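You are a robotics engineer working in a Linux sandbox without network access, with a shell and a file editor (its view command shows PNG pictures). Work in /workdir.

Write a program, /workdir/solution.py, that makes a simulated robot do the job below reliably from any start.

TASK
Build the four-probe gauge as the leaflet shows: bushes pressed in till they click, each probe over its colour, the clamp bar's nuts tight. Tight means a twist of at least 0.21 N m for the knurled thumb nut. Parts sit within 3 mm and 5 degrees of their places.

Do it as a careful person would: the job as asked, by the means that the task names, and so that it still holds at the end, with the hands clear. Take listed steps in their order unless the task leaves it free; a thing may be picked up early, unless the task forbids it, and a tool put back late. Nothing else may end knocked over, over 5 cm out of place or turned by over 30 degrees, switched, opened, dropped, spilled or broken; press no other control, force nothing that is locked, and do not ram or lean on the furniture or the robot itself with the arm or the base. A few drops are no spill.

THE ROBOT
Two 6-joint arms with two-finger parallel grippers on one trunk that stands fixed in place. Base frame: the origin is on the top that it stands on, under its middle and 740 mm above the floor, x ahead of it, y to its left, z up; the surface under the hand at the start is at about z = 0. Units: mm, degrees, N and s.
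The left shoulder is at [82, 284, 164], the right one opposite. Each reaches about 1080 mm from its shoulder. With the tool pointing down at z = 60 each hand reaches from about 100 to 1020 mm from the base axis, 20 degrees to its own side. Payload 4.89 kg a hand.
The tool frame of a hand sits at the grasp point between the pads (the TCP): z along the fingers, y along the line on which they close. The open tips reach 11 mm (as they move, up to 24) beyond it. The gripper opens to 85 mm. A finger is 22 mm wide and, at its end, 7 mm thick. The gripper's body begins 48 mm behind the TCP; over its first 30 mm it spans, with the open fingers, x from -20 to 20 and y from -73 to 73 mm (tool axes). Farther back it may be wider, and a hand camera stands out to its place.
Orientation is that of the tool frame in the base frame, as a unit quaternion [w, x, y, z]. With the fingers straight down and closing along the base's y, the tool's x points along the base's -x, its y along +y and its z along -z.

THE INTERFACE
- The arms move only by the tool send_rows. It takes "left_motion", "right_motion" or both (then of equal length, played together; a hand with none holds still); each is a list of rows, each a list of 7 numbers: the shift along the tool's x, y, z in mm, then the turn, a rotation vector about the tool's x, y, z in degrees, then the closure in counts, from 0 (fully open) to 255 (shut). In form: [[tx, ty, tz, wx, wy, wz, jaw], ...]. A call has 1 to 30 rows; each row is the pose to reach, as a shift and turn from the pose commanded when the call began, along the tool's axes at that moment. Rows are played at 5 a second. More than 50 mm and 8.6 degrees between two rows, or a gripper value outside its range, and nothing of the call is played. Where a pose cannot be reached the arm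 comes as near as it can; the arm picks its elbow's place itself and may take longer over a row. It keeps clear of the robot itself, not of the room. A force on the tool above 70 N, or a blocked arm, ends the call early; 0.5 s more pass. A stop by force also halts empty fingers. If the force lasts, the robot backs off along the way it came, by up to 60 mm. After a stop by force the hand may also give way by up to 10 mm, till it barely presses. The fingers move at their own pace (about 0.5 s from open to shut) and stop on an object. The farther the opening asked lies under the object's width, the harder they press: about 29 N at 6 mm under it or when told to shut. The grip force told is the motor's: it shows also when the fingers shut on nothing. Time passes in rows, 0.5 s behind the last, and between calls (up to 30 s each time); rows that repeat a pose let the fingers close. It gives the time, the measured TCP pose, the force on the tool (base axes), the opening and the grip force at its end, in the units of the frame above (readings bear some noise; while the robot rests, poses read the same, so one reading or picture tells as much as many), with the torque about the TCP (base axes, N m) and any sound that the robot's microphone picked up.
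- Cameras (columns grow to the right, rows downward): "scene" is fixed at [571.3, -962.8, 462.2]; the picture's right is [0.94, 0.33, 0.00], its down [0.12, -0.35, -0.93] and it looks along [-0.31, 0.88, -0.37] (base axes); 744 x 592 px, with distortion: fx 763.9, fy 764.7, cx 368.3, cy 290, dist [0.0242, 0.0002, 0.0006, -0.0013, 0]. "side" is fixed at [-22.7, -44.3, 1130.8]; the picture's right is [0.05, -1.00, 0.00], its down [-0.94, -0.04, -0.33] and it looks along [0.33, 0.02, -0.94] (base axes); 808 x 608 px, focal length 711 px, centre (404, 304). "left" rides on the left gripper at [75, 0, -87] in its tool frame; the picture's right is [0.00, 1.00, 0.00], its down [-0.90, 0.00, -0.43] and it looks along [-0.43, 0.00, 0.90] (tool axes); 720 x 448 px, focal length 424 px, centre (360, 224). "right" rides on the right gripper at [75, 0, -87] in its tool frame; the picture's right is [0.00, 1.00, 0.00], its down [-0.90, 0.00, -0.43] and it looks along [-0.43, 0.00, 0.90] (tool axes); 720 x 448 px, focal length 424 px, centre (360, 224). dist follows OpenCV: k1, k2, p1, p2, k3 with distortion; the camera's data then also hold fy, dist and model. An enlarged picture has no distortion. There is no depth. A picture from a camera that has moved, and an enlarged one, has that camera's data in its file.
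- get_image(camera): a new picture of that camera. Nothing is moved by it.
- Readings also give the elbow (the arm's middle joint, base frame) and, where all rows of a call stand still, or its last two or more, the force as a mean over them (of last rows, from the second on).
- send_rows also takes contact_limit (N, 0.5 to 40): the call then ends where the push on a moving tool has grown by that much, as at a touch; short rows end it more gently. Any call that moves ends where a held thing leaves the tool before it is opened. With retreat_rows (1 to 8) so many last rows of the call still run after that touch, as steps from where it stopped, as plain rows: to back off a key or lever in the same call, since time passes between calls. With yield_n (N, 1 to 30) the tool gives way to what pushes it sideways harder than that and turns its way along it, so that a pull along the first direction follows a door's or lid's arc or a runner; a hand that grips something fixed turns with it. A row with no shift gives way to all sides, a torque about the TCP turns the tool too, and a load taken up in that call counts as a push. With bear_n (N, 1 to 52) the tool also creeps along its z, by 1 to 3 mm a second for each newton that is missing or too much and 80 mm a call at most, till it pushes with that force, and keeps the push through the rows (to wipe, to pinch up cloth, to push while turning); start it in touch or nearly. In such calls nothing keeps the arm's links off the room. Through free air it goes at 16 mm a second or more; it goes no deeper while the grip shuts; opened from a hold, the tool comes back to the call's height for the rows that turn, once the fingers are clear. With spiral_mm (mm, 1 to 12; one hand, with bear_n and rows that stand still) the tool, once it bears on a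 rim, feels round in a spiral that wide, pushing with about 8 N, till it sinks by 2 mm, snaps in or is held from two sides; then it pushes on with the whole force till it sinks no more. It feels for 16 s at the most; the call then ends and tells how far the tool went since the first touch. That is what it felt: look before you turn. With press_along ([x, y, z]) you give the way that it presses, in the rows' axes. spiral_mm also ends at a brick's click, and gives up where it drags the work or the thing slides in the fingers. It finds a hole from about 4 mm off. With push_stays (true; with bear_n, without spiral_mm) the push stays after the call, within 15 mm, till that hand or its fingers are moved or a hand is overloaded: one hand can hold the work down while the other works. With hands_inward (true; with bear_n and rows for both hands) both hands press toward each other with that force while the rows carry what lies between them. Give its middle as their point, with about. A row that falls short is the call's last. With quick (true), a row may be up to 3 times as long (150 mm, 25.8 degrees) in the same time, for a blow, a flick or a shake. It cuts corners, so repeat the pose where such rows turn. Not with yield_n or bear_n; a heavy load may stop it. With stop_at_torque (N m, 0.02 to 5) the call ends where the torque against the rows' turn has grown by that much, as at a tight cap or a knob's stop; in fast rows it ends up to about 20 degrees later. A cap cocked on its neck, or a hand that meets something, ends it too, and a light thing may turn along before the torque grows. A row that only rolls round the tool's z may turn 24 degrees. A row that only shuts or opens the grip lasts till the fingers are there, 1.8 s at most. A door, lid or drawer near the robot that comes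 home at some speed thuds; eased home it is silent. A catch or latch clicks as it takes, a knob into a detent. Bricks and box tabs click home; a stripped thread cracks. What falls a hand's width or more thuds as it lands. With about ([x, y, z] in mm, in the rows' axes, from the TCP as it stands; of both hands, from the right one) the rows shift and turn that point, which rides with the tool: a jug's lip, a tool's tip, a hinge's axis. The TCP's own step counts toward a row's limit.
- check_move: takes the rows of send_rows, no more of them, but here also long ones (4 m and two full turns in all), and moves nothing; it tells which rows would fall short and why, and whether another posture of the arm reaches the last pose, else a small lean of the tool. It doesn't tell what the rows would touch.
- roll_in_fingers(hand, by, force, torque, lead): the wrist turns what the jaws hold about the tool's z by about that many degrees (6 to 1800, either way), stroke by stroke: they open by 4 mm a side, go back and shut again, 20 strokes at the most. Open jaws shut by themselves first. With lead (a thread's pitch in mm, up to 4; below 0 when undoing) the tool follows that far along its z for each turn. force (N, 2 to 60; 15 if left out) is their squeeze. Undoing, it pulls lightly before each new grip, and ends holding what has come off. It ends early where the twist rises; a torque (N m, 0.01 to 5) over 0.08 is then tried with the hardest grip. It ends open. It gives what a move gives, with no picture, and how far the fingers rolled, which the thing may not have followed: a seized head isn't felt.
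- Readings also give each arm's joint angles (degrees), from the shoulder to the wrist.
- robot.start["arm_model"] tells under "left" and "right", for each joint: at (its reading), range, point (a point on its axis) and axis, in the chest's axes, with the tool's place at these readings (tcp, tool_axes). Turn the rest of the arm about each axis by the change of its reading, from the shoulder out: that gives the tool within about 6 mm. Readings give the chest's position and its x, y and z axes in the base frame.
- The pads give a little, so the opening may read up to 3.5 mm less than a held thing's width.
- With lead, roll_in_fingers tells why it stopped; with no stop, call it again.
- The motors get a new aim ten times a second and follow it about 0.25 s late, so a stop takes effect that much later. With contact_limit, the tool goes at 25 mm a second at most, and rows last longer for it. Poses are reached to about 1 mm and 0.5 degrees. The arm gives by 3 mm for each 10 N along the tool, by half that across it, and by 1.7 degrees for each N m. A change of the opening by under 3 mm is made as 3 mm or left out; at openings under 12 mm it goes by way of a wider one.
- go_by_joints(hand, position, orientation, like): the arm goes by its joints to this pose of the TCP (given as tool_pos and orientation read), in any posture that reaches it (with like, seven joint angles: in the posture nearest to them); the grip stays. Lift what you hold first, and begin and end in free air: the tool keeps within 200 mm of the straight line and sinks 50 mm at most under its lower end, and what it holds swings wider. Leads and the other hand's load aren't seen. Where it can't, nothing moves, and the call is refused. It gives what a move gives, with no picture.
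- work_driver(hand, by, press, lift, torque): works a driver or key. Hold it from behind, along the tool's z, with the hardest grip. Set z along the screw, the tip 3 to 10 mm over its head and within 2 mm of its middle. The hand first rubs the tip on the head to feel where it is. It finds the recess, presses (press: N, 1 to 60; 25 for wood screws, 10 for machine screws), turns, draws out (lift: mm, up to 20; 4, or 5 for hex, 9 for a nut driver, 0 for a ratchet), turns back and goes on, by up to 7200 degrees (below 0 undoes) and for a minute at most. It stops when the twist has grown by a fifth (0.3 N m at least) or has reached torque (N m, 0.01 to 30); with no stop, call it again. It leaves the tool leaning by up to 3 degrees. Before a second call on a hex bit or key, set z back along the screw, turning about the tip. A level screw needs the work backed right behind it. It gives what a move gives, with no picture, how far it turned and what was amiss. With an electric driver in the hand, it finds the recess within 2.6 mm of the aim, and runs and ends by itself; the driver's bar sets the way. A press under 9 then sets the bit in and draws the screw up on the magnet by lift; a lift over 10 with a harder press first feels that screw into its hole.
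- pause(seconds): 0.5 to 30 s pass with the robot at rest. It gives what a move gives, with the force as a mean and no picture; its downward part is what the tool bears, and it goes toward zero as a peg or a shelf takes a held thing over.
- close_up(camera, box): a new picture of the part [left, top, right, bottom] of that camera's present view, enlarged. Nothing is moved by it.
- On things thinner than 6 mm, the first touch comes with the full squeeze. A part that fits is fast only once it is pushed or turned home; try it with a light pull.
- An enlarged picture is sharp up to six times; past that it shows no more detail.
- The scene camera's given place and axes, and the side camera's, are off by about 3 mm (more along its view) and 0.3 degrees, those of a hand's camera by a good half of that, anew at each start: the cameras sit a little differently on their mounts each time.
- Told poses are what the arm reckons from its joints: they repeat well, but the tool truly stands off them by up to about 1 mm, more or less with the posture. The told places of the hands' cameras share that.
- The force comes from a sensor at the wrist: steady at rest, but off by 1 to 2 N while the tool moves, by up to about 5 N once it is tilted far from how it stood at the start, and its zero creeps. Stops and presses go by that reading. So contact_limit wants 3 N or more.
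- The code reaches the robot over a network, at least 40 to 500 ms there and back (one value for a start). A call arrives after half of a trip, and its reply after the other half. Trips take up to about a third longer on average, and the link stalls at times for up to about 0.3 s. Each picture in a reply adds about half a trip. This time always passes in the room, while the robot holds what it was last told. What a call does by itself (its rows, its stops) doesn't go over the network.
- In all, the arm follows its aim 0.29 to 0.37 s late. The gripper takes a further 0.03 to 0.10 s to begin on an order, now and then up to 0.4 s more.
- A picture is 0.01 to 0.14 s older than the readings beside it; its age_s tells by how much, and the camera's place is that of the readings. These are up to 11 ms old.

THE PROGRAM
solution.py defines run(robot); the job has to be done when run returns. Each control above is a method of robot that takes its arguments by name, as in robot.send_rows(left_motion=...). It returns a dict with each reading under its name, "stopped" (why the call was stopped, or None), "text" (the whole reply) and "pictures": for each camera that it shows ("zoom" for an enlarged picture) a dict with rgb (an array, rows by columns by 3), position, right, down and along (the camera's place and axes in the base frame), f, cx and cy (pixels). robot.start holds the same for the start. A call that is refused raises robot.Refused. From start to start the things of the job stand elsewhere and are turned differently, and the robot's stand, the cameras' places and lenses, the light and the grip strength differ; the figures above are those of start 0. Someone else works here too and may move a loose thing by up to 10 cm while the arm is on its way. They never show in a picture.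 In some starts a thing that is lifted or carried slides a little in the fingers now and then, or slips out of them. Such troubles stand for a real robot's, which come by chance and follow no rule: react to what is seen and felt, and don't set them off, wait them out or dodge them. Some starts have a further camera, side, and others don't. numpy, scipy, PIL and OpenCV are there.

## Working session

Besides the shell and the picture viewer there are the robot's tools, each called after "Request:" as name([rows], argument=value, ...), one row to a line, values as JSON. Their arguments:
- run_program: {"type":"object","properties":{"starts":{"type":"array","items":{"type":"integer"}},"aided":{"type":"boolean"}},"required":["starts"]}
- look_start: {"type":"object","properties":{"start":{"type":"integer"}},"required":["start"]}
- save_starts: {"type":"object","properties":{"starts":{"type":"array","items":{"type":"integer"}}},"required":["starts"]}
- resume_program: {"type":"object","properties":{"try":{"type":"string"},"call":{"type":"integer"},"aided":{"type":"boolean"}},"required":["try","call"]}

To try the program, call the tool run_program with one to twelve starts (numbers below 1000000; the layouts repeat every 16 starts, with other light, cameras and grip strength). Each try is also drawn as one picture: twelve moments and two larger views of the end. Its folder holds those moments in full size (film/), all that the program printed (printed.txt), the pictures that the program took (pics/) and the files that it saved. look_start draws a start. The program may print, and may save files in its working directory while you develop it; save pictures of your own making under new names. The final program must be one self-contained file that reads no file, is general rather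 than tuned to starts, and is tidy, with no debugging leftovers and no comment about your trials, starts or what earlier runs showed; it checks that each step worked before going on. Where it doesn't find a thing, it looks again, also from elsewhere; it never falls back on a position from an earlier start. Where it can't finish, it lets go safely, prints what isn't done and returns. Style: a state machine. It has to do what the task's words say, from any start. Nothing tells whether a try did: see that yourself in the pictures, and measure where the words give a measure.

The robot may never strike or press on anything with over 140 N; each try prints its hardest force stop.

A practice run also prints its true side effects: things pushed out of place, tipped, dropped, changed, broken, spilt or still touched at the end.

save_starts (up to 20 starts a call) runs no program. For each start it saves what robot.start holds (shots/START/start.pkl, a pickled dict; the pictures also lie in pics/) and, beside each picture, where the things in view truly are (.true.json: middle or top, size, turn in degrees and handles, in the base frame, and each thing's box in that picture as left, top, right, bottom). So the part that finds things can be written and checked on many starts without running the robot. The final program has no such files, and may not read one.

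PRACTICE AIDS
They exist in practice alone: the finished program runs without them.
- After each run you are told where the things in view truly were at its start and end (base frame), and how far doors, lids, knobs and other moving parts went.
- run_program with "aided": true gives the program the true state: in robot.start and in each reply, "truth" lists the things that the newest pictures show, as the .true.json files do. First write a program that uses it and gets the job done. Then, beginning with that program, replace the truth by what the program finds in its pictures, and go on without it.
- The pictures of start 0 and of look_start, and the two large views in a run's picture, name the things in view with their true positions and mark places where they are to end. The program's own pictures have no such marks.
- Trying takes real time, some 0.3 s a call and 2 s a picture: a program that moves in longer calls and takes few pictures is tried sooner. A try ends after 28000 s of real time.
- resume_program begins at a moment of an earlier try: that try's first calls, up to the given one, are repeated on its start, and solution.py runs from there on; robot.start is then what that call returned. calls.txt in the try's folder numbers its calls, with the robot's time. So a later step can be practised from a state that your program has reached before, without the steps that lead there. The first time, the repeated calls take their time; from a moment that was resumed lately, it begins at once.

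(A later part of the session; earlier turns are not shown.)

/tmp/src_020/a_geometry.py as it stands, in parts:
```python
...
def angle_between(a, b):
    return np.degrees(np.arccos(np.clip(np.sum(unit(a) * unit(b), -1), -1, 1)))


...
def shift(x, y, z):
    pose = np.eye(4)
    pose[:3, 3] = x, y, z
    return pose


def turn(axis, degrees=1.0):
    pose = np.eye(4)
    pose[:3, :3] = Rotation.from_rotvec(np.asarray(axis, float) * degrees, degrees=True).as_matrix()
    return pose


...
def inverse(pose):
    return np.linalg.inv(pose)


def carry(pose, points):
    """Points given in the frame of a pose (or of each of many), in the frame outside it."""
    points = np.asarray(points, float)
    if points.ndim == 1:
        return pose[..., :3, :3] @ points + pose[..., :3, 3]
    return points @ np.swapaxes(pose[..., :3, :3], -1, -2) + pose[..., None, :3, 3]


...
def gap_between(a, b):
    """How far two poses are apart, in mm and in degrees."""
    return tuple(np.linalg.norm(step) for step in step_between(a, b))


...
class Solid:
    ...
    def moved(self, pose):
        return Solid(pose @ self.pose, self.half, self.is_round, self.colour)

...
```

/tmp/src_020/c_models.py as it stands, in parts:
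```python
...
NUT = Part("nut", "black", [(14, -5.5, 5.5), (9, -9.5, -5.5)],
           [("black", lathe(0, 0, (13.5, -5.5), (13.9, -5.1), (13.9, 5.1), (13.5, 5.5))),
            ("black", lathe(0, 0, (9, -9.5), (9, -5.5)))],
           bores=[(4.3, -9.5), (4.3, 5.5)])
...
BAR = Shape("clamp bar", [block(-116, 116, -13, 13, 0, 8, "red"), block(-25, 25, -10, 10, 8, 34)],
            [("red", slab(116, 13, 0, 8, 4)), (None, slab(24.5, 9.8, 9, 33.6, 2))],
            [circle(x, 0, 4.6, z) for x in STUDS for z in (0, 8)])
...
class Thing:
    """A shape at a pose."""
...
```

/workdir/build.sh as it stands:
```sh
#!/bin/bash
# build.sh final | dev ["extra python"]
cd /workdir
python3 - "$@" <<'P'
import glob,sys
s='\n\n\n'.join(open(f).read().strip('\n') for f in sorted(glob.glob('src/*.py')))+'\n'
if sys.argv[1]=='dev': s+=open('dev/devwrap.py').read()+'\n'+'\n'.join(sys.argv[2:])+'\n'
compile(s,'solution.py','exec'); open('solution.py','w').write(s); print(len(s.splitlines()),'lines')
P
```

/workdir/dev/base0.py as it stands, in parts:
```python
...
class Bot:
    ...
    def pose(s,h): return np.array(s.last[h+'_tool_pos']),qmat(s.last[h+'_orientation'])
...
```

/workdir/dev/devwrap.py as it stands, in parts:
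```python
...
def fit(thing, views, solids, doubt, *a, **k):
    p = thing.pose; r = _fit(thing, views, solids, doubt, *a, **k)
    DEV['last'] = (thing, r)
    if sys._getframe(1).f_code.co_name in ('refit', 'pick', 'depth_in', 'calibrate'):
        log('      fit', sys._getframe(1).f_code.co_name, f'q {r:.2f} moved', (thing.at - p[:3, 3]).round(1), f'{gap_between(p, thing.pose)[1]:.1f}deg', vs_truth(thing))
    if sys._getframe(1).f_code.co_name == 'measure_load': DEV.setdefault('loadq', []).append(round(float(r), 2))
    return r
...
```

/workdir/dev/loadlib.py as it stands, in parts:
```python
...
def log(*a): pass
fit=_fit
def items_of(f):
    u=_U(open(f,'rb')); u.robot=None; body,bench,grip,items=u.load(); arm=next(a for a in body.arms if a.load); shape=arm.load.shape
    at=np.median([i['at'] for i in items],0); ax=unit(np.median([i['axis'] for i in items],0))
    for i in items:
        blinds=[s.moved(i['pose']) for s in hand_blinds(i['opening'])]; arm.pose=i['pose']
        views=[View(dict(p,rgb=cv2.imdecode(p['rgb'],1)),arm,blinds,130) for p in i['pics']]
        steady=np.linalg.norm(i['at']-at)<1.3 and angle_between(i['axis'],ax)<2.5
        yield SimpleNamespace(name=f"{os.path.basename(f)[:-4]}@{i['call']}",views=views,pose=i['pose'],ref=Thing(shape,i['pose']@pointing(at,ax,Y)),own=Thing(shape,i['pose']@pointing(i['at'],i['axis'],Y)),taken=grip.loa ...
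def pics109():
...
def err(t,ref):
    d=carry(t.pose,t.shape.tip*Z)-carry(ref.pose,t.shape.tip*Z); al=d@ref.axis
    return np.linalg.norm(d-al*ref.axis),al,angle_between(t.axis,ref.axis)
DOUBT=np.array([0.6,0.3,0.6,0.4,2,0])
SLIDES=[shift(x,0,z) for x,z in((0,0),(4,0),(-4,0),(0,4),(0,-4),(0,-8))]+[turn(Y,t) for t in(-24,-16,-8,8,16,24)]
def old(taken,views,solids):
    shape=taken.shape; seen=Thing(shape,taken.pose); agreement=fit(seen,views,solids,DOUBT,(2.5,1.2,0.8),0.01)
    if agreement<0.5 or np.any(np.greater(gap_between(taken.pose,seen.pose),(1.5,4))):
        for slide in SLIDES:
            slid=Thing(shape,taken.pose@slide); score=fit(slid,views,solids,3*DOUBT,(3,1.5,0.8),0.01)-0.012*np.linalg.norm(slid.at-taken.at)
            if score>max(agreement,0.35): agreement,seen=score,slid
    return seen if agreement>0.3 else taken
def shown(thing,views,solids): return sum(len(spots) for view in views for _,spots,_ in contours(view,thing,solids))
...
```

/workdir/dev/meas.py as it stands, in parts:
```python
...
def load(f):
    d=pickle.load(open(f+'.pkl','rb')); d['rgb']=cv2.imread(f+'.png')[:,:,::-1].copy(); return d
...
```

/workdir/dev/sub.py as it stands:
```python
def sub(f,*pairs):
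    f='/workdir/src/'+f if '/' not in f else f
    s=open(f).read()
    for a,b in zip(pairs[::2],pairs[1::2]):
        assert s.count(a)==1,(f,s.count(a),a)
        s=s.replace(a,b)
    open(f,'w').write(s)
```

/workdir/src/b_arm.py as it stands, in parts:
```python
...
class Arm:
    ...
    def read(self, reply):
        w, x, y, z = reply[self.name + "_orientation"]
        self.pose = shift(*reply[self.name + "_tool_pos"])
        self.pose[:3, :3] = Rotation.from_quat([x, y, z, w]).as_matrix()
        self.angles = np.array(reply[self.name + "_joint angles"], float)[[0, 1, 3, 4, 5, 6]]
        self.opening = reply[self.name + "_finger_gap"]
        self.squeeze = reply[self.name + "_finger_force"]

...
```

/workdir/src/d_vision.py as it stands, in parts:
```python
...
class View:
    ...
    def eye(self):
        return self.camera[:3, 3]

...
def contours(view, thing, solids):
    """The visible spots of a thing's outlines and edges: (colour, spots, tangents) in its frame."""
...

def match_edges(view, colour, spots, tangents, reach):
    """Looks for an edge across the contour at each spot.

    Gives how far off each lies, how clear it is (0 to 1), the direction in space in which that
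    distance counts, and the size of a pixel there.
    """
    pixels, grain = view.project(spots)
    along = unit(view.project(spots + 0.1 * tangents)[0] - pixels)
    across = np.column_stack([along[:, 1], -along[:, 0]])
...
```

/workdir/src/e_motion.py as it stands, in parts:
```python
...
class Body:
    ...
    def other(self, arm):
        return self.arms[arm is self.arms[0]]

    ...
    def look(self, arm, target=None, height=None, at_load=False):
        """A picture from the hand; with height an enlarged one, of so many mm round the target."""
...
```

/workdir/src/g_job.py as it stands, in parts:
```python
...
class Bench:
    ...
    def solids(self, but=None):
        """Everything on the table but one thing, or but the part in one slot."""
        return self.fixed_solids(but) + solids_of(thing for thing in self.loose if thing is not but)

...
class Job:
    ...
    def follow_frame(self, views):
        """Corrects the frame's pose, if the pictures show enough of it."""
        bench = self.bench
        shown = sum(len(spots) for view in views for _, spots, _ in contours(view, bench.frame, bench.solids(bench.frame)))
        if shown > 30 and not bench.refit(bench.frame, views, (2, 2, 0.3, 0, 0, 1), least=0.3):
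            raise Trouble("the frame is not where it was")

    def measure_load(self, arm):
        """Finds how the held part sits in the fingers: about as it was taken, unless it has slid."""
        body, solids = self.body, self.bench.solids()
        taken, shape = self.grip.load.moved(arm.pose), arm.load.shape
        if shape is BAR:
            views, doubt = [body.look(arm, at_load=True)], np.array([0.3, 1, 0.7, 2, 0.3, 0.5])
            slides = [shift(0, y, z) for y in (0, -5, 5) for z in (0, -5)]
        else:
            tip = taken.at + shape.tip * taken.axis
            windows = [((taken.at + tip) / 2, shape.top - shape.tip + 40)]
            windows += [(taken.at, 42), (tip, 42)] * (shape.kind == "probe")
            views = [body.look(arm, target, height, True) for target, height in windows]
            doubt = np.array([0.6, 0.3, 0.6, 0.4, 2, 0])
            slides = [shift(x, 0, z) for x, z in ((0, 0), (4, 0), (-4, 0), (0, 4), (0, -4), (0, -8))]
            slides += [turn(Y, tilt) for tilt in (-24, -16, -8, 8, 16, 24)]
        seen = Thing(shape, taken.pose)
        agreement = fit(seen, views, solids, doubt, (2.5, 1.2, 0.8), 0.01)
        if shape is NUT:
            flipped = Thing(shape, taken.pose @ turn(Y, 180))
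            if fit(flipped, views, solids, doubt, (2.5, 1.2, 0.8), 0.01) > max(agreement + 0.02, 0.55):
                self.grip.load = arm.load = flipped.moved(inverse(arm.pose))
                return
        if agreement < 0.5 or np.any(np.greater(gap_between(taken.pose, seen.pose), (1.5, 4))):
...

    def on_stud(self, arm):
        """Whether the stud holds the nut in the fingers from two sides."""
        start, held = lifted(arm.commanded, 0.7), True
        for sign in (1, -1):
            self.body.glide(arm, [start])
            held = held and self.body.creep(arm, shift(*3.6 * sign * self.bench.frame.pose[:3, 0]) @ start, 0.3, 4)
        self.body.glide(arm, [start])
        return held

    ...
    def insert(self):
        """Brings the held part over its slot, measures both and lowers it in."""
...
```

```bash
cd /workdir && export OMP_NUM_THREADS=1 OPENBLAS_NUM_THREADS=1; cat > dev/loadeval.py <<'E'
exec(open('/workdir/dev/loadlib.py').read())
kind=sys.argv[1]; rng=np.random.default_rng(1); out=[]
def cross(thing,views,solids):
    """per body: summed weighted score, summed weight"""
    S={}
    for view in views:
        for colour,spots,tangents in contours(view,thing,solids):
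            off,clear,_,grain=match_edges(view,colour,carry(thing.pose,spots),tangents@thing.pose[:3,:3].T,1.0)
            w=tangents[:,1]**2; s=S.setdefault(colour,np.zeros(2)); s+=(w*clear*(np.abs(off)<0.35+0.8*grain)).sum(),w.sum()
    return sum(s/(w+3) for s,w in S.values())/(2 if thing.shape.kind=='probe' else 1)
def new(taken,views,solids,wc,gamma,pen,trig,bonus):
    def tried(pose,d,re):
        t=Thing(taken.shape,pose); a=fit(t,views,solids,d,re,0.01); c=cross(t,views,solids); n=shown(t,views,solids)+8
        g=gap_between(t.pose,taken.pose)
        return (1-wc)*a+wc*c+gamma*np.log(n)-pen*(g[0]+g[1]/3),a,c,n,g,t
    first=best=tried(taken.pose,DOUBT,(2.5,1.2,0.8)); res=[first]
    for slides in (SLIDES[:6],SLIDES[6:]+[np.eye(4)]):
        r=[tried(best[-1].pose@s,3*DOUBT,(3,1.5,0.8)) for s in slides]; res+=r
        best=max([best]+r,key=lambda x:x[0])
    return res
def gen():
    if kind=='probe': yield from itertools.islice(pics109(),0,8)
    for f in sorted(glob.glob(f'/tmp/loads/*_{kind}.pkl')): yield from items_of(f)
for it in gen():
    if not it.steady: continue
    if it.name.startswith('109'): it.ref=it.taken=it.ref.moved(it.pose@shift(0,1.2,0)@inverse(it.pose))
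    prior=Thing(it.shape,it.ref.pose@shift(rng.uniform(-3,3),0,rng.uniform(-1,6))@turn(Y,rng.uniform(-20,20)))
    row=dict(name=it.name,lean=angle_between(it.ref.axis,-it.pose[:3,2]))
    for key,p,v in(('still',it.taken,it.views),('slid',prior,it.views[:2])):
        row[key]=[(a,n,g,err(t,it.ref),c) for _,a,c,n,g,t in new(p,v,it.solids,0.6,0.05,0.004,0,0)]; row[key+'0']=err(p,it.ref)
    out.append(row)
pickle.dump(out,open(f'/tmp/l2_{kind}.pkl','wb')); print(kind,len(out))
E
cat > dev/loadsel.py <<'E'
import pickle,numpy as np,sys
def make(wc,gamma,pen,trig,bonus):
    def f(c):
        sc=lambda a,n,g,e,x:(1-wc)*a+wc*x+gamma*np.log(n)-pen*(g[0]+g[1]/3)
        a,n,g,e,x=c[0]; best=(sc(*c[0])+bonus,a,e)
        if (1-wc)*a+wc*x<trig or g[0]>1.5 or g[1]>4:
            for k in c[1:]:
                if sc(*k)>best[0] and k[0]>0.35: best=(sc(*k),k[0],k[3])
        return best[2] if best[1]>0.3 else None
    return f
if __name__=='__main__':
  M={f'wc{wc} g{g} p{pen} t{t} b{b}':make(wc,g,pen,t,b) for wc,g,pen,t,b in[(0,0,.004,2,.02),(0.6,0,.004,2,0),(0.6,0,.004,2,.03),(0.6,0.05,.004,2,.03),(1,0,.004,2,.03),(0.6,0,.008,2,.03),(0.6,0,.004,0.6,.03),(0.6,0,.004,0.5,.03),(0.6,0,.004,2,.06)]}
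  for kind in sys.argv[1:]:
    R=pickle.load(open(f'/tmp/l2_{kind}.pkl','rb')); print(kind,len(R))
    for name,f in M.items():
        s=f'{name:30s}'
        for key in('still','slid'):
            E=np.array([f(r[key]) or r[key+'0'] for r in R]); s+=f' | {key} p50 {np.median(E[:,0]):.2f} p90 {np.percentile(E[:,0],90):.2f} >1.5: {(E[:,0]>1.5).sum():3d} >3: {(E[:,0]>3).sum():3d} >7: {(E[:,0]>7).sum():3d} tilt>5: {(E[:,2]>5).sum():3d}'
        print(s)
E
(timeout 570 python3 dev/loadeval.py probe &  (timeout 400 python3 dev/loadeval.py bush; timeout 160 python3 dev/loadeval.py nut) ; wait); python3 dev/loadsel.py probe bush nut
```

```text
bush 324
nut 101
probe 289
probe 289
wc0 g0 p0.004 t2 b0.02         | still p50 0.27 p90 0.57 >1.5:   5 >3:   3 >7:   1 tilt>5:   1 | slid p50 0.43 p90 1.24 >1.5:  23 >3:  16 >7:   7 tilt>5:  10
wc0.6 g0 p0.004 t2 b0          | still p50 0.33 p90 0.69 >1.5:   9 >3:   5 >7:   2 tilt>5:   5 | slid p50 0.43 p90 1.31 >1.5:  28 >3:  20 >7:  11 tilt>5:  16
wc0.6 g0 p0.004 t2 b0.03       | still p50 0.28 p90 0.56 >1.5:   7 >3:   3 >7:   2 tilt>5:   4 | slid p50 0.44 p90 1.44 >1.5:  29 >3:  21 >7:  13 tilt>5:  17
wc0.6 g0.05 p0.004 t2 b0.03    | still p50 0.28 p90 0.56 >1.5:   6 >3:   2 >7:   1 tilt>5:   3 | slid p50 0.45 p90 1.44 >1.5:  29 >3:  21 >7:  12 tilt>5:  17
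wc1 g0 p0.004 t2 b0.03         | still p50 0.29 p90 0.69 >1.5:  11 >3:   7 >7:   3 tilt>5:   7 | slid p50 0.48 p90 6.79 >1.5:  48 >3:  41 >7:  28 tilt>5:  37
wc0.6 g0 p0.008 t2 b0.03       | still p50 0.28 p90 0.56 >1.5:   6 >3:   2 >7:   1 tilt>5:   3 | slid p50 0.45 p90 1.99 >1.5:  32 >3:  24 >7:  15 tilt>5:  20
wc0.6 g0 p0.004 t0.6 b0.03     | still p50 0.28 p90 0.50 >1.5:   4 >3:   2 >7:   2 tilt>5:   3 | slid p50 0.44 p90 1.62 >1.5:  30 >3:  21 >7:  13 tilt>5:  17
wc0.6 g0 p0.004 t0.5 b0.03     | still p50 0.28 p90 0.54 >1.5:   5 >3:   2 >7:   2 tilt>5:   2 | slid p50 0.45 p90 2.30 >1.5:  33 >3:  24 >7:  15 tilt>5:  20
wc0.6 g0 p0.004 t2 b0.06       | still p50 0.27 p90 0.55 >1.5:   6 >3:   2 >7:   0 tilt>5:   2 | slid p50 0.45 p90 1.62 >1.5:  30 >3:  22 >7:  15 tilt>5:  17
bush 324
wc0 g0 p0.004 t2 b0.02         | still p50 0.16 p90 0.58 >1.5:   6 >3:   1 >7:   0 tilt>5:   3 | slid p50 0.35 p90 1.03 >1.5:  21 >3:   6 >7:   0 tilt>5:  13
wc0.6 g0 p0.004 t2 b0          | still p50 0.24 p90 0.65 >1.5:  10 >3:   2 >7:   0 tilt>5:   2 | slid p50 0.33 p90 0.97 >1.5:  21 >3:   8 >7:   0 tilt>5:  15
wc0.6 g0 p0.004 t2 b0.03       | still p50 0.11 p90 0.55 >1.5:   8 >3:   0 >7:   0 tilt>5:   0 | slid p50 0.35 p90 1.08 >1.5:  22 >3:   8 >7:   0 tilt>5:  14
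wc0.6 g0.05 p0.004 t2 b0.03    | still p50 0.11 p90 0.52 >1.5:   8 >3:   0 >7:   0 tilt>5:   0 | slid p50 0.35 p90 1.08 >1.5:  22 >3:   9 >7:   1 tilt>5:  15
wc1 g0 p0.004 t2 b0.03         | still p50 0.11 p90 0.47 >1.5:   9 >3:   1 >7:   0 tilt>5:   2 | slid p50 0.39 p90 1.13 >1.5:  21 >3:   7 >7:   0 tilt>5:  14
wc0.6 g0 p0.008 t2 b0.03       | still p50 0.10 p90 0.46 >1.5:   7 >3:   0 >7:   0 tilt>5:   1 | slid p50 0.36 p90 1.06 >1.5:  21 >3:   7 >7:   0 tilt>5:  13
wc0.6 g0 p0.004 t0.6 b0.03     | still p50 0.09 p90 0.20 >1.5:   7 >3:   0 >7:   0 tilt>5:   0 | slid p50 0.37 p90 1.25 >1.5:  26 >3:  11 >7:   0 tilt>5:  23
wc0.6 g0 p0.004 t0.5 b0.03     | still p50 0.08 p90 0.18 >1.5:   0 >3:   0 >7:   0 tilt>5:   0 | slid p50 0.38 p90 1.81 >1.5:  39 >3:  18 >7:   0 tilt>5:  30
wc0.6 g0 p0.004 t2 b0.06       | still p50 0.09 p90 0.29 >1.5:   7 >3:   0 >7:   0 tilt>5:   0 | slid p50 0.36 p90 1.13 >1.5:  20 >3:   8 >7:   0 tilt>5:  14
nut 101
wc0 g0 p0.004 t2 b0.02         | still p50 0.29 p90 0.84 >1.5:   1 >3:   0 >7:   0 tilt>5:   0 | slid p50 0.44 p90 1.00 >1.5:   2 >3:   0 >7:   0 tilt>5:   0
wc0.6 g0 p0.004 t2 b0          | still p50 0.39 p90 0.98 >1.5:   1 >3:   0 >7:   0 tilt>5:   0 | slid p50 0.40 p90 0.97 >1.5:   3 >3:   0 >7:   0 tilt>5:   1
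wc0.6 g0 p0.004 t2 b0.03       | still p50 0.24 p90 0.92 >1.5:   0 >3:   0 >7:   0 tilt>5:   0 | slid p50 0.40 p90 1.00 >1.5:   3 >3:   0 >7:   0 tilt>5:   1
wc0.6 g0.05 p0.004 t2 b0.03    | still p50 0.24 p90 0.92 >1.5:   0 >3:   0 >7:   0 tilt>5:   0 | slid p50 0.40 p90 1.00 >1.5:   3 >3:   0 >7:   0 tilt>5:   1
wc1 g0 p0.004 t2 b0.03         | still p50 0.27 p90 0.92 >1.5:   2 >3:   0 >7:   0 tilt>5:   0 | slid p50 0.45 p90 1.00 >1.5:   3 >3:   0 >7:   0 tilt>5:   1
wc0.6 g0 p0.008 t2 b0.03       | still p50 0.24 p90 0.92 >1.5:   0 >3:   0 >7:   0 tilt>5:   0 | slid p50 0.40 p90 1.00 >1.5:   4 >3:   0 >7:   0 tilt>5:   1
wc0.6 g0 p0.004 t0.6 b0.03     | still p50 0.04 p90 0.13 >1.5:   0 >3:   0 >7:   0 tilt>5:   0 | slid p50 0.50 p90 1.19 >1.5:   8 >3:   2 >7:   0 tilt>5:  12
wc0.6 g0 p0.004 t0.5 b0.03     | still p50 0.04 p90 0.13 >1.5:   0 >3:   0 >7:   0 tilt>5:   0 | slid p50 0.50 p90 1.21 >1.5:  10 >3:   3 >7:   0 tilt>5:  14
wc0.6 g0 p0.004 t2 b0.06       | still p50 0.08 p90 0.75 >1.5:   0 >3:   0 >7:   0 tilt>5:   0 | slid p50 0.42 p90 1.00 >1.5:   3 >3:   0 >7:   0 tilt>5:   1
```

```bash
cd /workdir && cat > /tmp/t.py <<'E'
import sys; sys.path.insert(0,'/workdir/dev')
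from loadsel import *
M={f'wc{wc} g{g} p{pen} t{t} b{b}':make(wc,g,pen,t,b) for wc,g,pen,t,b in[(0,0,.004,.7,.02),(0,.1,.004,.7,.02),(0,.2,.004,.7,.02),(0,.3,.004,.7,.02),(0,.2,.008,.7,.02),(0,.2,.008,.6,.02),(0,.2,.008,.75,.03),(0.2,.2,.008,.7,.02),(0.3,.2,.006,.7,.02),(0.3,.2,.006,2,.04)]}
for kind in ('probe','bush','nut'):
    R=pickle.load(open(f'/tmp/l2_{kind}.pkl','rb')); print(kind,len(R))
    for name,f in M.items():
        s=f'{name:30s}'
        for key in('still','slid'):
            E=np.array([f(r[key]) or r[key+'0'] for r in R]); s+=f' | {key} p50 {np.median(E[:,0]):.2f} p90 {np.percentile(E[:,0],90):.2f} >1.5: {(E[:,0]>1.5).sum():3d} >3: {(E[:,0]>3).sum():3d} >7: {(E[:,0]>7).sum():3d} tilt>5: {(E[:,2]>5).sum():3d}'
        print(s)
f=make(0,.2,.008,.7,.02)
for kind,key,th in(('probe','slid',5),('probe','still',1.5),('bush','still',1.5)):
    R=pickle.load(open(f'/tmp/l2_{kind}.pkl','rb')); print(kind,key)
    for r in R:
        e=f(r[key]) or r[key+'0']
        if e[0]>th:
            c=r[key]; good=min(c,key=lambda x:x[3][0]); ch=next((x for x in c if x[3] is e),c[0])
            print(' ',r['name'],f"lean {r['lean']:.0f} prior {np.round(r[key+'0'],1)} chosen a {ch[0]:.2f} c {ch[4]:.2f} n {ch[1]} e {np.round(e,1)} | best a {good[0]:.2f} c {good[4]:.2f} n {good[1]} e {np.round(good[3],1)}")
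E
python3 /tmp/t.py
```

```text
probe 289
wc0 g0 p0.004 t0.7 b0.02       | still p50 0.28 p90 0.54 >1.5:   5 >3:   2 >7:   1 tilt>5:   1 | slid p50 0.44 p90 2.04 >1.5:  33 >3:  21 >7:   9 tilt>5:  14
wc0 g0.1 p0.004 t0.7 b0.02     | still p50 0.28 p90 0.50 >1.5:   4 >3:   1 >7:   0 tilt>5:   0 | slid p50 0.44 p90 1.75 >1.5:  32 >3:  19 >7:   9 tilt>5:  13
wc0 g0.2 p0.004 t0.7 b0.02     | still p50 0.28 p90 0.50 >1.5:   4 >3:   1 >7:   0 tilt>5:   0 | slid p50 0.45 p90 2.13 >1.5:  35 >3:  22 >7:  11 tilt>5:  15
wc0 g0.3 p0.004 t0.7 b0.02     | still p50 0.28 p90 0.50 >1.5:   4 >3:   1 >7:   0 tilt>5:   0 | slid p50 0.45 p90 2.23 >1.5:  36 >3:  23 >7:  12 tilt>5:  16
wc0 g0.2 p0.008 t0.7 b0.02     | still p50 0.28 p90 0.49 >1.5:   4 >3:   1 >7:   0 tilt>5:   0 | slid p50 0.45 p90 2.29 >1.5:  37 >3:  25 >7:  13 tilt>5:  18
wc0 g0.2 p0.008 t0.6 b0.02     | still p50 0.28 p90 0.54 >1.5:   3 >3:   1 >7:   0 tilt>5:   0 | slid p50 0.49 p90 4.52 >1.5:  50 >3:  39 >7:  23 tilt>5:  32
wc0 g0.2 p0.008 t0.75 b0.03    | still p50 0.28 p90 0.55 >1.5:   4 >3:   1 >7:   0 tilt>5:   0 | slid p50 0.45 p90 2.04 >1.5:  33 >3:  23 >7:  10 tilt>5:  15
wc0.2 g0.2 p0.008 t0.7 b0.02   | still p50 0.28 p90 0.54 >1.5:   4 >3:   1 >7:   0 tilt>5:   0 | slid p50 0.44 p90 1.32 >1.5:  27 >3:  17 >7:   7 tilt>5:  11
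wc0.3 g0.2 p0.006 t0.7 b0.02   | still p50 0.28 p90 0.54 >1.5:   5 >3:   2 >7:   0 tilt>5:   2 | slid p50 0.44 p90 1.22 >1.5:  25 >3:  16 >7:   7 tilt>5:  11
wc0.3 g0.2 p0.006 t2 b0.04     | still p50 0.27 p90 0.55 >1.5:   4 >3:   2 >7:   0 tilt>5:   2 | slid p50 0.45 p90 1.38 >1.5:  27 >3:  19 >7:  10 tilt>5:  14
bush 324
wc0 g0 p0.004 t0.7 b0.02       | still p50 0.09 p90 0.40 >1.5:   5 >3:   0 >7:   0 tilt>5:   2 | slid p50 0.35 p90 1.09 >1.5:  22 >3:   6 >7:   0 tilt>5:  14
wc0 g0.1 p0.004 t0.7 b0.02     | still p50 0.09 p90 0.38 >1.5:   5 >3:   0 >7:   0 tilt>5:   1 | slid p50 0.35 p90 1.08 >1.5:  22 >3:   9 >7:   1 tilt>5:  18
wc0 g0.2 p0.004 t0.7 b0.02     | still p50 0.09 p90 0.36 >1.5:   3 >3:   1 >7:   1 tilt>5:   3 | slid p50 0.34 p90 1.12 >1.5:  22 >3:  11 >7:   3 tilt>5:  20
wc0 g0.3 p0.004 t0.7 b0.02     | still p50 0.09 p90 0.36 >1.5:   3 >3:   1 >7:   1 tilt>5:   3 | slid p50 0.34 p90 1.09 >1.5:  22 >3:  11 >7:   4 tilt>5:  23
wc0 g0.2 p0.008 t0.7 b0.02     | still p50 0.09 p90 0.34 >1.5:   5 >3:   0 >7:   0 tilt>5:   1 | slid p50 0.35 p90 1.08 >1.5:  21 >3:   8 >7:   1 tilt>5:  20
wc0 g0.2 p0.008 t0.6 b0.02     | still p50 0.09 p90 0.20 >1.5:   5 >3:   0 >7:   0 tilt>5:   1 | slid p50 0.35 p90 1.23 >1.5:  25 >3:  10 >7:   0 tilt>5:  23
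wc0 g0.2 p0.008 t0.75 b0.03    | still p50 0.10 p90 0.42 >1.5:   3 >3:   0 >7:   0 tilt>5:   1 | slid p50 0.35 p90 1.08 >1.5:  20 >3:   7 >7:   1 tilt>5:  18
wc0.2 g0.2 p0.008 t0.7 b0.02   | still p50 0.09 p90 0.29 >1.5:   6 >3:   0 >7:   0 tilt>5:   0 | slid p50 0.35 p90 1.13 >1.5:  22 >3:   8 >7:   1 tilt>5:  16
wc0.3 g0.2 p0.006 t0.7 b0.02   | still p50 0.09 p90 0.26 >1.5:   5 >3:   0 >7:   0 tilt>5:   1 | slid p50 0.36 p90 1.13 >1.5:  23 >3:  10 >7:   1 tilt>5:  17
wc0.3 g0.2 p0.006 t2 b0.04     | still p50 0.10 p90 0.45 >1.5:   5 >3:   0 >7:   0 tilt>5:   1 | slid p50 0.35 p90 1.08 >1.5:  21 >3:   9 >7:   1 tilt>5:  15
nut 101
wc0 g0 p0.004 t0.7 b0.02       | still p50 0.05 p90 0.43 >1.5:   1 >3:   0 >7:   0 tilt>5:   0 | slid p50 0.45 p90 1.00 >1.5:   2 >3:   0 >7:   0 tilt>5:   0
wc0 g0.1 p0.004 t0.7 b0.02     | still p50 0.05 p90 0.44 >1.5:   1 >3:   0 >7:   0 tilt>5:   0 | slid p50 0.45 p90 1.00 >1.5:   2 >3:   0 >7:   0 tilt>5:   0
wc0 g0.2 p0.004 t0.7 b0.02     | still p50 0.05 p90 0.44 >1.5:   1 >3:   0 >7:   0 tilt>5:   0 | slid p50 0.45 p90 1.00 >1.5:   2 >3:   0 >7:   0 tilt>5:   0
wc0 g0.3 p0.004 t0.7 b0.02     | still p50 0.05 p90 0.44 >1.5:   1 >3:   0 >7:   0 tilt>5:   0 | slid p50 0.45 p90 1.00 >1.5:   2 >3:   0 >7:   0 tilt>5:   0
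wc0 g0.2 p0.008 t0.7 b0.02     | still p50 0.05 p90 0.43 >1.5:   0 >3:   0 >7:   0 tilt>5:   0 | slid p50 0.45 p90 1.00 >1.5:   2 >3:   0 >7:   0 tilt>5:   1
wc0 g0.2 p0.008 t0.6 b0.02     | still p50 0.04 p90 0.13 >1.5:   0 >3:   0 >7:   0 tilt>5:   0 | slid p50 0.48 p90 1.09 >1.5:   4 >3:   0 >7:   0 tilt>5:   1
wc0 g0.2 p0.008 t0.75 b0.03    | still p50 0.05 p90 0.59 >1.5:   0 >3:   0 >7:   0 tilt>5:   0 | slid p50 0.45 p90 1.00 >1.5:   2 >3:   0 >7:   0 tilt>5:   1
wc0.2 g0.2 p0.008 t0.7 b0.02   | still p50 0.04 p90 0.13 >1.5:   0 >3:   0 >7:   0 tilt>5:   0 | slid p50 0.45 p90 1.10 >1.5:   4 >3:   0 >7:   0 tilt>5:   1
wc0.3 g0.2 p0.006 t0.7 b0.02   | still p50 0.04 p90 0.13 >1.5:   0 >3:   0 >7:   0 tilt>5:   0 | slid p50 0.46 p90 1.06 >1.5:   4 >3:   0 >7:   0 tilt>5:   1
wc0.3 g0.2 p0.006 t2 b0.04     | still p50 0.09 p90 0.68 >1.5:   0 >3:   0 >7:   0 tilt>5:   0 | slid p50 0.45 p90 1.06 >1.5:   3 >3:   0 >7:   0 tilt>5:   1
probe slid
  015_start1_0291_probe@311 lean 1 prior [11.4  3.6 10.1] chosen a 0.54 c 0.46 n 111 e [8.4 0.  7.9] | best a 0.57 c 0.56 n 98 e [ 0.2 -0.5  0.5]
  015_start7_0261_probe@271 lean 1 prior [21.8  5.6 16.9] chosen a 0.63 c 0.46 n 101 e [8.2 3.7 8.6] | best a 0.63 c 0.62 n 107 e [0.4 0.2 0.3]
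  015_start7_0366_probe@371 lean 47 prior [17.1  4.9 19. ] chosen a 0.77 c 0.44 n 141 e [13.9  1.8 19.3] | best a 0.81 c 0.55 n 132 e [0.3 0.1 0.7]
  016_start9_0480_probe@490 lean 46 prior [14.3  2.  16.8] chosen a 0.66 c 0.31 n 120 e [10.   5.1 17.1] | best a 0.63 c 0.37 n 133 e [ 3.  -0.2  1.7]
  020_start12_0209_probe@214 lean 1 prior [16.4  4.6 12.2] chosen a 0.81 c 0.58 n 114 e [ 5.7 -0.6  5.3] | best a 0.83 c 0.58 n 105 e [ 0.2 -0.6  0.4]
  020_start12_0316_probe@326 lean 34 prior [17.6  5.2 18.5] chosen a 0.71 c 0.42 n 107 e [11.3 -0.6  9.1] | best a 0.68 c 0.59 n 116 e [ 0.7 -0.3  0.2]
  020_start13_0227_probe@247 lean 1 prior [7.9 2.2 7. ] chosen a 0.71 c 0.47 n 113 e [8.4 0.9 7. ] | best a 0.89 c 0.66 n 104 e [ 0.5 -0.7  0.2]
  020_start14_0272_probe@282 lean 0 prior [12.8  2.5  8. ] chosen a 0.47 c 0.40 n 94 e [8.5 2.3 8.1] | best a 0.42 c 0.44 n 102 e [ 0.6 -0.6  0.7]
  020_start2_0227_probe@232 lean 0 prior [14.8  7.4 13.7] chosen a 0.77 c 0.28 n 92 e [6.3 4.3 7.3] | best a 0.79 c 0.63 n 100 e [ 0.4 -1.5  0.5]
  020_start4_0464_probe@469 lean 64 prior [ 9.   0.7 13.1] chosen a 0.64 c 0.30 n 127 e [ 7.5  1.  11.9] | best a 0.69 c 0.40 n 128 e [2.3 0.6 0.4]
  022_start0_0450_probe@457 lean 63 prior [15.3  3.9 19.5] chosen a 0.82 c 0.71 n 153 e [7.4 1.4 5.6] | best a 0.78 c 0.36 n 147 e [1.8 0.  2.4]
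  022_start41_0264_probe@275 lean 1 prior [13.5  2.  13.1] chosen a 0.50 c 0.60 n 112 e [ 8.9 -0.2  8.8] | best a 0.55 c 0.65 n 100 e [ 0.1 -0.7  0.4]
  022_start42_0313_probe@334 lean 44 prior [10.2  2.7 12.4] chosen a 0.74 c 0.28 n 116 e [7.7 1.7 9.8] | best a 0.87 c 0.61 n 121 e [0.3 0.1 1.4]
  022_start4_0386_probe@402 lean 64 prior [12.   3.1 15. ] chosen a 0.70 c 0.53 n 159 e [9.1 1.7 7.7] | best a 0.62 c 0.37 n 129 e [3.1 0.6 0.6]
  022_start4_0386_probe@407 lean 64 prior [5.8 4.1 6.4] chosen a 0.71 c 0.62 n 159 e [8.9 1.8 5.5] | best a 0.67 c 0.54 n 154 e [0.8 1.2 4.7]
probe still
  016_start10_0401_probe@406 lean 72 prior [10.   0.3  9.5] chosen a 0.80 c 0.44 n 180 e [ 4.  -0.4  4.7] | best a 0.80 c 0.44 n 176 e [ 0.4 -0.1  0.8]
  020_start13_0356_probe@361 lean 64 prior [2.1 0.2 1.6] chosen a 0.80 c 0.57 n 179 e [ 1.7 -0.6  1.3] | best a 0.81 c 0.57 n 176 e [ 0.8 -0.5  1.5]
  020_start13_0356_probe@366 lean 64 prior [2.1 0.2 1.6] chosen a 0.78 c 0.42 n 174 e [1.8 0.6 1.4] | best a 0.82 c 0.71 n 204 e [0.2 0.2 5.1]
  022_start4_0386_probe@402 lean 64 prior [0.5 0.6 0.7] chosen a 0.71 c 0.39 n 185 e [ 1.6 -0.   3.3] | best a 0.70 c 0.47 n 167 e [0.5 0.3 3. ]
bush still
  016_start9_0168_bush@177 lean 1 prior [ 0.3 -0.3  0.9] chosen a 0.64 c 0.68 n 44 e [2.6 4.4 0.9] | best a 0.57 c 0.56 n 44 e [ 0.1 -0.2  0.1]
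  020_start14_0196_bush@208 lean 1 prior [ 0.1 -0.2  0.2] chosen a 0.66 c 0.68 n 43 e [2.3 4.1 0.2] | best a 0.59 c 0.58 n 44 e [ 0.  -0.2  0.4]
  022_start42_0085_bush@89 lean 46 prior [0.6 0.1 0.4] chosen a 0.78 c 0.82 n 36 e [ 2.8 -1.5  5.8] | best a 0.56 c 0.53 n 37 e [0.1 0.  0.2]
  022_start42_0085_bush@92 lean 46 prior [0.6 0.1 0.4] chosen a 0.78 c 0.88 n 37 e [ 2.3 -2.8  3.7] | best a 0.50 c 0.54 n 37 e [ 0.1 -0.   0.1]
  022_start42_0085_bush@95 lean 46 prior [0.6 0.1 0.4] chosen a 0.77 c 0.87 n 36 e [ 2.4 -2.1  4.3] | best a 0.60 c 0.63 n 36 e [0.2 3.  2.1]
```

```bash
cd /workdir && cat > /tmp/t.py <<'E'
import sys; sys.path.insert(0,'/workdir/dev')
from loadsel import *
M={f'wc{wc} g{g} p{pen} t{t} b{b}':make(wc,g,pen,t,b) for wc,g,pen,t,b in[(0,.1,.004,2,.02),(0,.1,.004,2,.04),(0,.15,.004,2,.03),(0,.1,.002,2,.04),(0,.1,.006,2,.02),(0,.1,.004,.8,.03),(0,.1,.004,.5,.03)]}
for kind in ('probe','bush'):
    R=pickle.load(open(f'/tmp/l2_{kind}.pkl','rb')); print(kind,len(R))
    for name,f in M.items():
        s=f'{name:30s}'
        for key in('still','slid'):
            E=np.array([f(r[key]) or r[key+'0'] for r in R]); s+=f' | {key} p50 {np.median(E[:,0]):.2f} p90 {np.percentile(E[:,0],90):.2f} >1.5: {(E[:,0]>1.5).sum():3d} >3: {(E[:,0]>3).sum():3d} >7: {(E[:,0]>7).sum():3d} tilt>5: {(E[:,2]>5).sum():3d}'
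        print(s)
f=make(0,.1,.004,2,.03)
for kind,key,th in(('probe','still',1.5),):
    R=pickle.load(open(f'/tmp/l2_{kind}.pkl','rb')); print(kind,key)
    for r in R:
        e=f(r[key]) or r[key+'0']
        if e[0]>th:
            c=r[key]; good=min(c,key=lambda x:x[3][0]); ch=next((x for x in c if x[3] is e),c[0])
            print(' ',r['name'],f"lean {r['lean']:.0f} prior {np.round(r[key+'0'],1)} first {c[0][0]:.2f} chosen a {ch[0]:.2f} c {ch[4]:.2f} n {ch[1]} e {np.round(e,1)} | best a {good[0]:.2f} c {good[4]:.2f} n {good[1]} e {np.round(good[3],1)}")
E
python3 /tmp/t.py
```

```text
probe 289
wc0 g0.1 p0.004 t2 b0.02       | still p50 0.28 p90 0.59 >1.5:   5 >3:   3 >7:   0 tilt>5:   1 | slid p50 0.44 p90 1.20 >1.5:  22 >3:  14 >7:   7 tilt>5:   9
wc0 g0.1 p0.004 t2 b0.04       | still p50 0.28 p90 0.54 >1.5:   2 >3:   1 >7:   0 tilt>5:   0 | slid p50 0.44 p90 1.37 >1.5:  26 >3:  17 >7:   7 tilt>5:  11
wc0 g0.15 p0.004 t2 b0.03      | still p50 0.28 p90 0.57 >1.5:   4 >3:   2 >7:   0 tilt>5:   1 | slid p50 0.44 p90 1.30 >1.5:  24 >3:  16 >7:   8 tilt>5:  10
wc0 g0.1 p0.002 t2 b0.04       | still p50 0.28 p90 0.55 >1.5:   3 >3:   1 >7:   0 tilt>5:   0 | slid p50 0.44 p90 1.24 >1.5:  22 >3:  16 >7:   7 tilt>5:   9
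wc0 g0.1 p0.006 t2 b0.02       | still p50 0.28 p90 0.57 >1.5:   5 >3:   3 >7:   0 tilt>5:   1 | slid p50 0.44 p90 1.24 >1.5:  23 >3:  15 >7:   7 tilt>5:   9
wc0 g0.1 p0.004 t0.8 b0.03     | still p50 0.28 p90 0.54 >1.5:   3 >3:   1 >7:   0 tilt>5:   0 | slid p50 0.44 p90 1.30 >1.5:  24 >3:  15 >7:   8 tilt>5:  10
wc0 g0.1 p0.004 t0.5 b0.03     | still p50 0.28 p90 0.50 >1.5:   3 >3:   1 >7:   0 tilt>5:   0 | slid p50 0.54 p90 6.55 >1.5:  68 >3:  52 >7:  28 tilt>5:  44
bush 324
wc0 g0.1 p0.004 t2 b0.02       | still p50 0.16 p90 0.59 >1.5:   6 >3:   1 >7:   0 tilt>5:   3 | slid p50 0.34 p90 1.05 >1.5:  20 >3:   8 >7:   1 tilt>5:  17
wc0 g0.1 p0.004 t2 b0.04       | still p50 0.10 p90 0.47 >1.5:   5 >3:   0 >7:   0 tilt>5:   1 | slid p50 0.35 p90 1.08 >1.5:  20 >3:   7 >7:   1 tilt>5:  16
wc0 g0.15 p0.004 t2 b0.03      | still p50 0.12 p90 0.53 >1.5:   4 >3:   1 >7:   0 tilt>5:   4 | slid p50 0.34 p90 1.08 >1.5:  19 >3:   9 >7:   2 tilt>5:  18
wc0 g0.1 p0.002 t2 b0.04       | still p50 0.10 p90 0.50 >1.5:   4 >3:   2 >7:   1 tilt>5:   4 | slid p50 0.34 p90 1.12 >1.5:  22 >3:  12 >7:   5 tilt>5:  21
wc0 g0.1 p0.006 t2 b0.02       | still p50 0.15 p90 0.53 >1.5:   5 >3:   0 >7:   0 tilt>5:   2 | slid p50 0.34 p90 1.06 >1.5:  21 >3:   6 >7:   1 tilt>5:  16
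wc0 g0.1 p0.004 t0.8 b0.03     | still p50 0.11 p90 0.52 >1.5:   6 >3:   1 >7:   0 tilt>5:   2 | slid p50 0.35 p90 1.08 >1.5:  20 >3:   8 >7:   1 tilt>5:  17
wc0 g0.1 p0.004 t0.5 b0.03     | still p50 0.08 p90 0.17 >1.5:   0 >3:   0 >7:   0 tilt>5:   0 | slid p50 0.37 p90 1.60 >1.5:  36 >3:  14 >7:   0 tilt>5:  28
probe still
  016_start10_0401_probe@406 lean 72 prior [10.   0.3  9.5] first 0.80 chosen a 0.80 c 0.44 n 180 e [ 4.  -0.4  4.7] | best a 0.80 c 0.44 n 176 e [ 0.4 -0.1  0.8]
  020_start13_0356_probe@361 lean 64 prior [2.1 0.2 1.6] first 0.80 chosen a 0.80 c 0.57 n 179 e [ 1.7 -0.6  1.3] | best a 0.81 c 0.57 n 176 e [ 0.8 -0.5  1.5]
  022_start4_0386_probe@402 lean 64 prior [0.5 0.6 0.7] first 0.68 chosen a 0.71 c 0.39 n 185 e [ 1.6 -0.   3.3] | best a 0.70 c 0.47 n 167 e [0.5 0.3 3. ]
```

```bash
cd /workdir && export OMP_NUM_THREADS=1 OPENBLAS_NUM_THREADS=1; python3 - <<'E'
exec(open('/workdir/dev/sub.py').read())
s=open('/workdir/src/g_job.py').read()
a=s.index('    def measure_load(self, arm):'); b=s.index('    def on_stud(self, arm):')
s=s[:a]+'''    def measure_load(self, arm):
        """Pictures the held part and corrects how it sits in the fingers."""
        taken, shape = self.grip.load.moved(arm.pose), arm.load.shape
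        windows = [(None, None)]
        if shape is not BAR:
            tip = taken.at + shape.tip * taken.axis
            windows = [((taken.at + tip) / 2, shape.top - shape.tip + 40)]
            windows += [(taken.at, 42), (tip, 42)] * (shape.kind == "probe")
        views = [self.body.look(arm, target, height, True) for target, height in windows]
        seen, slid = fit_load(taken, views, self.bench.solids())
        arm.load = seen.moved(inverse(arm.pose))
        if slid:
            self.grip.load = arm.load

'''+s[b:]
open('/workdir/src/g_job.py','w').write(s)
sub('g_job.py','''        shown = sum(len(spots) for view in views for _, spots, _ in contours(view, bench.frame, bench.solids(bench.frame)))
''','''        shown = spots_shown(bench.frame, views, bench.solids(bench.frame))
''')
sub('d_vision.py','''def match_edges(view, colour''','''def spots_shown(thing, views, solids):
    return sum(len(spots) for view in views for _, spots, _ in contours(view, thing, solids))


def match_edges(view, colour''')
open('/workdir/src/d_vision.py','a').write('''

def fit_load(taken, views, solids):
    """Finds a held part, which sits about as it was taken unless it has slid; tells also whether it has."""
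    shape = taken.shape
    if shape is BAR:
        doubt, searches = np.array([0.3, 1, 0.7, 2, 0.3, 0.5]), [[shift(0, y, z) for y in (0, -5, 5) for z in (0, -5)]]
    else:
        doubt = np.array([0.6, 0.3, 0.6, 0.4, 2, 0])
        searches = [[shift(x, 0, z) for x, z in ((0, 0), (4, 0), (-4, 0), (0, 4), (0, -4), (0, -8))],
                    [turn(Y, tilt) for tilt in range(-24, 25, 8)]]

    def tried(pose, looseness=1, reaches=(2.5, 1.2, 0.8)):
        thing = Thing(shape, pose)
        agreement = fit(thing, views, solids, looseness * doubt, reaches, 0.01)
        mm, degrees = gap_between(taken.pose, thing.pose)
        # A pose must not win by hiding faint edges, as a probe's head can hide its shaft.
        merit = agreement + 0.1 * np.log(spots_shown(thing, views, solids) + 8) - 0.004 * (mm + degrees / 3)
        return SimpleNamespace(thing=thing, agreement=agreement, merit=merit, near=mm < 1.5 and degrees < 4)

    best = first = tried(taken.pose)
    if shape is NUT:
        flipped = tried(taken.pose @ turn(Y, 180))
        if flipped.agreement > max(first.agreement + 0.02, 0.55):
            return flipped.thing, True
    first.merit += 0.03 * first.near
    if first.agreement < (0.8 if shape.kind == "probe" else 0.5) or not first.near:
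        for slides in searches:
            others = [tried(best.thing.pose @ slide, 3, (3, 1.5, 0.8)) for slide in slides]
            best = max([best] + [other for other in others if other.agreement > 0.35], key=lambda each: each.merit)
    return (best.thing if best.agreement > 0.3 else taken), best is not first
''')
E
sed -i "s/if sys._getframe(1).f_code.co_name == 'measure_load'/if sys._getframe(2).f_code.co_name in ('fit_load', '<listcomp>')/" dev/devwrap.py
cat > dev/loadeval.py <<'E'
exec(open('/workdir/dev/loadlib.py').read())
rng=np.random.default_rng(2)
for kind in sys.argv[1:]:
    def gen():
        if kind=='probe': yield from itertools.islice(pics109(),0,None,3)
        for f in sorted(glob.glob(f'/tmp/loads/*_{kind}.pkl')): yield from items_of(f)
    E={}
    for it in gen():
        if not it.steady: continue
        if it.name.startswith('109'): it.ref=it.taken=it.ref.moved(it.pose@shift(0,1.2,0)@inverse(it.pose))
        if kind=='bar':
            it.ref=it.own=Thing(BAR,it.taken.pose); it.ref=old(it.taken,it.views,it.solids); t,s=fit_load(it.taken,it.views,it.solids); print(it.name,s,np.round(gap_between(t.pose,it.taken.pose),1),(t.moved(inverse(it.pose)).at).round(1),end=' | '); continue
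        priors=dict(still=(it.taken,it.views),slid=(Thing(it.shape,it.ref.pose@shift(rng.uniform(-3,3),0,rng.uniform(-1,6))@turn(Y,rng.uniform(-8,8))),it.views[:2]))
        if it.name.startswith('109'): priors['hidden']=(Thing(it.shape,it.ref.pose@shift(-2.4,0,-1)@turn(Y,-25)),it.views[:2])
        for key,(p,v) in priors.items():
            E.setdefault(key+' new',[]).append(err(fit_load(p,v,it.solids)[0],it.ref))
            if key!='still': E.setdefault(key+' old',[]).append(err(old(p,v,it.solids),it.ref))
    for key,e in E.items():
        e=np.array(e); print(kind,f'{key:11s} n {len(e)} p50 {np.median(e[:,0]):.2f} p90 {np.percentile(e[:,0],90):.2f} >1.5: {(e[:,0]>1.5).sum():3d} >3: {(e[:,0]>3).sum():3d} >7: {(e[:,0]>7).sum():3d} tilt>5: {(e[:,2]>5).sum():3d}',flush=True)
E
(timeout 570 python3 dev/loadeval.py probe &  (timeout 570 python3 dev/loadeval.py bush nut bar) ; wait)
```

```text
bush still new   n 324 p50 0.08 p90 0.17 >1.5:   0 >3:   0 >7:   0 tilt>5:   0
bush slid new    n 324 p50 0.39 p90 1.45 >1.5:  31 >3:   7 >7:   0 tilt>5:   8
bush slid old    n 324 p50 0.44 p90 1.64 >1.5:  36 >3:   7 >7:   1 tilt>5:   8
nut still new   n 101 p50 0.04 p90 0.13 >1.5:   0 >3:   0 >7:   0 tilt>5:   2
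nut slid new    n 101 p50 0.43 p90 1.18 >1.5:   6 >3:   1 >7:   0 tilt>5:   0
nut slid old    n 101 p50 0.58 p90 1.37 >1.5:   9 >3:   1 >7:   0 tilt>5:   0
015_start1_0465_bar@468 False [0.2 0.4] [-0.  -0.  36.5] | 015_start1_0465_bar@471 False [0.2 0.3] [-0.  -0.  36.5] | 015_start5_0394_bar@397 False [0.3 0.3] [-0.2  0.1 36.7] | 015_start5_0394_bar@400 False [0.3 0.2] [-0.2  0.1 36.7] | 015_start6_0446_bar@449 False [0.4 0.4] [ 0.1 -0.1 37.1] | 015_start6_0446_bar@452 False [0.4 0.3] [ 0.1 -0.1 37.1] | 015_start7_0466_bar@469 False [0.2 0.8] [-0.1  0.  36.3] | 015_start7_0466_bar@472 False [0.1 0.5] [-0.   0.  36.3] | 016_start10_0461_bar@464 True [4.6 0.5] [-0.1 -0.3 41.3] | 016_start10_0461_bar@467 True [4.6 0.5] [-0.1 -0.2 41.3] | 016_start11_0401_bar@405 False [0.1 0.6] [-0.7 -0.  36.2] | 016_start11_0401_bar@408 False [0.1 0.3] [-0.7 -0.  36.2] | 016_start8_0486_bar@489 False [0.3 0.4] [ 0.4 -0.1 36.6] | 016_start8_0486_bar@492 False [0.3 0.6] [ 0.4 -0.1 36.6] | 016_start9_0515_bar@518 True [2.8 0.7] [ 0.2 -0.3 38.4] | 016_start9_0515_bar@521 True [2.9 0.9] [ 0.2 -0.2 38.5] | 017_start11_0445_bar@449 False [0.3 1. ] [-0.2 -0.2 36. ] | 017_start11_0445_bar@452 False [0.3 0.8] [-0.2 -0.2 36. ] | 020_start12_0353_bar@356 False [0.1 0.7] [ 0.2  0.  36.1] | 020_start12_0353_bar@359 False [0.3 1.1] [ 0.5 -0.  36. ] | 020_start13_0394_bar@397 False [0.2 0.2] [ 0.1  0.1 36.2] | 020_start13_0394_bar@400 False [0.2 0.3] [ 0.1  0.  36.2] | 020_start14_0447_bar@450 True [4.2 0.6] [-0.4 -0.  40.5] | 020_start14_0447_bar@453 True [4.2 0.6] [-0.4  0.1 40.5] | 020_start15_0418_bar@421 False [0.2 0.5] [ 0.5  0.  36.5] | 020_start15_0418_bar@424 False [0.2 0.5] [ 0.5  0.  36.5] | 020_start2_0395_bar@399 False [0.2 0.9] [-0.5  0.  36.2] | 020_start2_0395_bar@402 False [0.3 0.8] [-0.6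  0.1 36.3] | 020_start3_0440_bar@443 True [4.3 0.4] [ 0.1 -0.2 40.4] | 020_start3_0440_bar@446 True [4.3 0.5] [ 0.1 -0.  40.4] | 020_start4_0560_bar@563 False [0.3 0.5] [-0.3 -0.1 36. ] | 020_start4_0560_bar@566 False [0.2 0.6] [-0.3 -0.1 36.1] | 022_start0_0487_bar@491 False [0.6 0.7] [ 0.5 -0.2 36.2] | 022_start0_0487_bar@494 False [0.6 0.8] [ 0.5 -0.2 36.2] | 022_start33_0426_bar@429 False [0.2 0.4] [ 0.3 -0.1 36.2] | 022_start33_0426_bar@432 False [0.2 0.4] [ 0.3 -0.1 36.1] | 022_start39_0410_bar@413 False [0.3 0.3] [-0.2  0.  36.6] | 022_start39_0410_bar@416 False [0.3 0.2] [-0.2  0.  36.6] | 022_start40_0427_bar@430 False [0.2 0.3] [ 0.5  0.1 36.7] | 022_start40_0427_bar@433 False [0.2 0.6] [ 0.5  0.1 36.7] | 022_start41_0391_bar@394 False [0.2 0.2] [ 0.3 -0.  36.7] | 022_start41_0391_bar@397 False [0.2 0.3] [ 0.3 -0.  36.7] | 022_start42_0392_bar@395 False [0.5 0.2] [-0.6 -0.1 36.4] | 022_start42_0392_bar@398 False [0.4 0.2] [-0.6 -0.1 36.4] | 022_start47_0494_bar@498 False [2.1 0.6] [ 0.3  0.1 38.3] | 022_start47_0494_bar@501 True [2.3 0.7] [ 0.2  0.1 38.5] | 022_start4_0433_bar@436 False [0.1 0.3] [ 0.  -0.1 36.5] | 022_start4_0433_bar@439 False [0.1 0.4] [ 0.  -0.1 36.5] | probe still new   n 294 p50 0.28 p90 0.56 >1.5:   3 >3:   0 >7:   0 tilt>5:   0
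probe slid new    n 294 p50 0.40 p90 1.36 >1.5:  26 >3:  13 >7:   3 tilt>5:   9
probe slid old    n 294 p50 0.67 p90 4.54 >1.5:  94 >3:  61 >7:  10 tilt>5:  22
probe hidden new  n 13 p50 0.89 p90 1.04 >1.5:   0 >3:   0 >7:   0 tilt>5:   0
probe hidden old  n 13 p50 28.14 p90 28.19 >1.5:  13 >3:  13 >7:  13 tilt>5:  13
```

```bash
cd /workdir && rm -rf /tmp/l2_* /tmp/le_* runs/00[2-9]* runs/01[1-4]* && ./build.sh dev
```

```text
2214 lines
```

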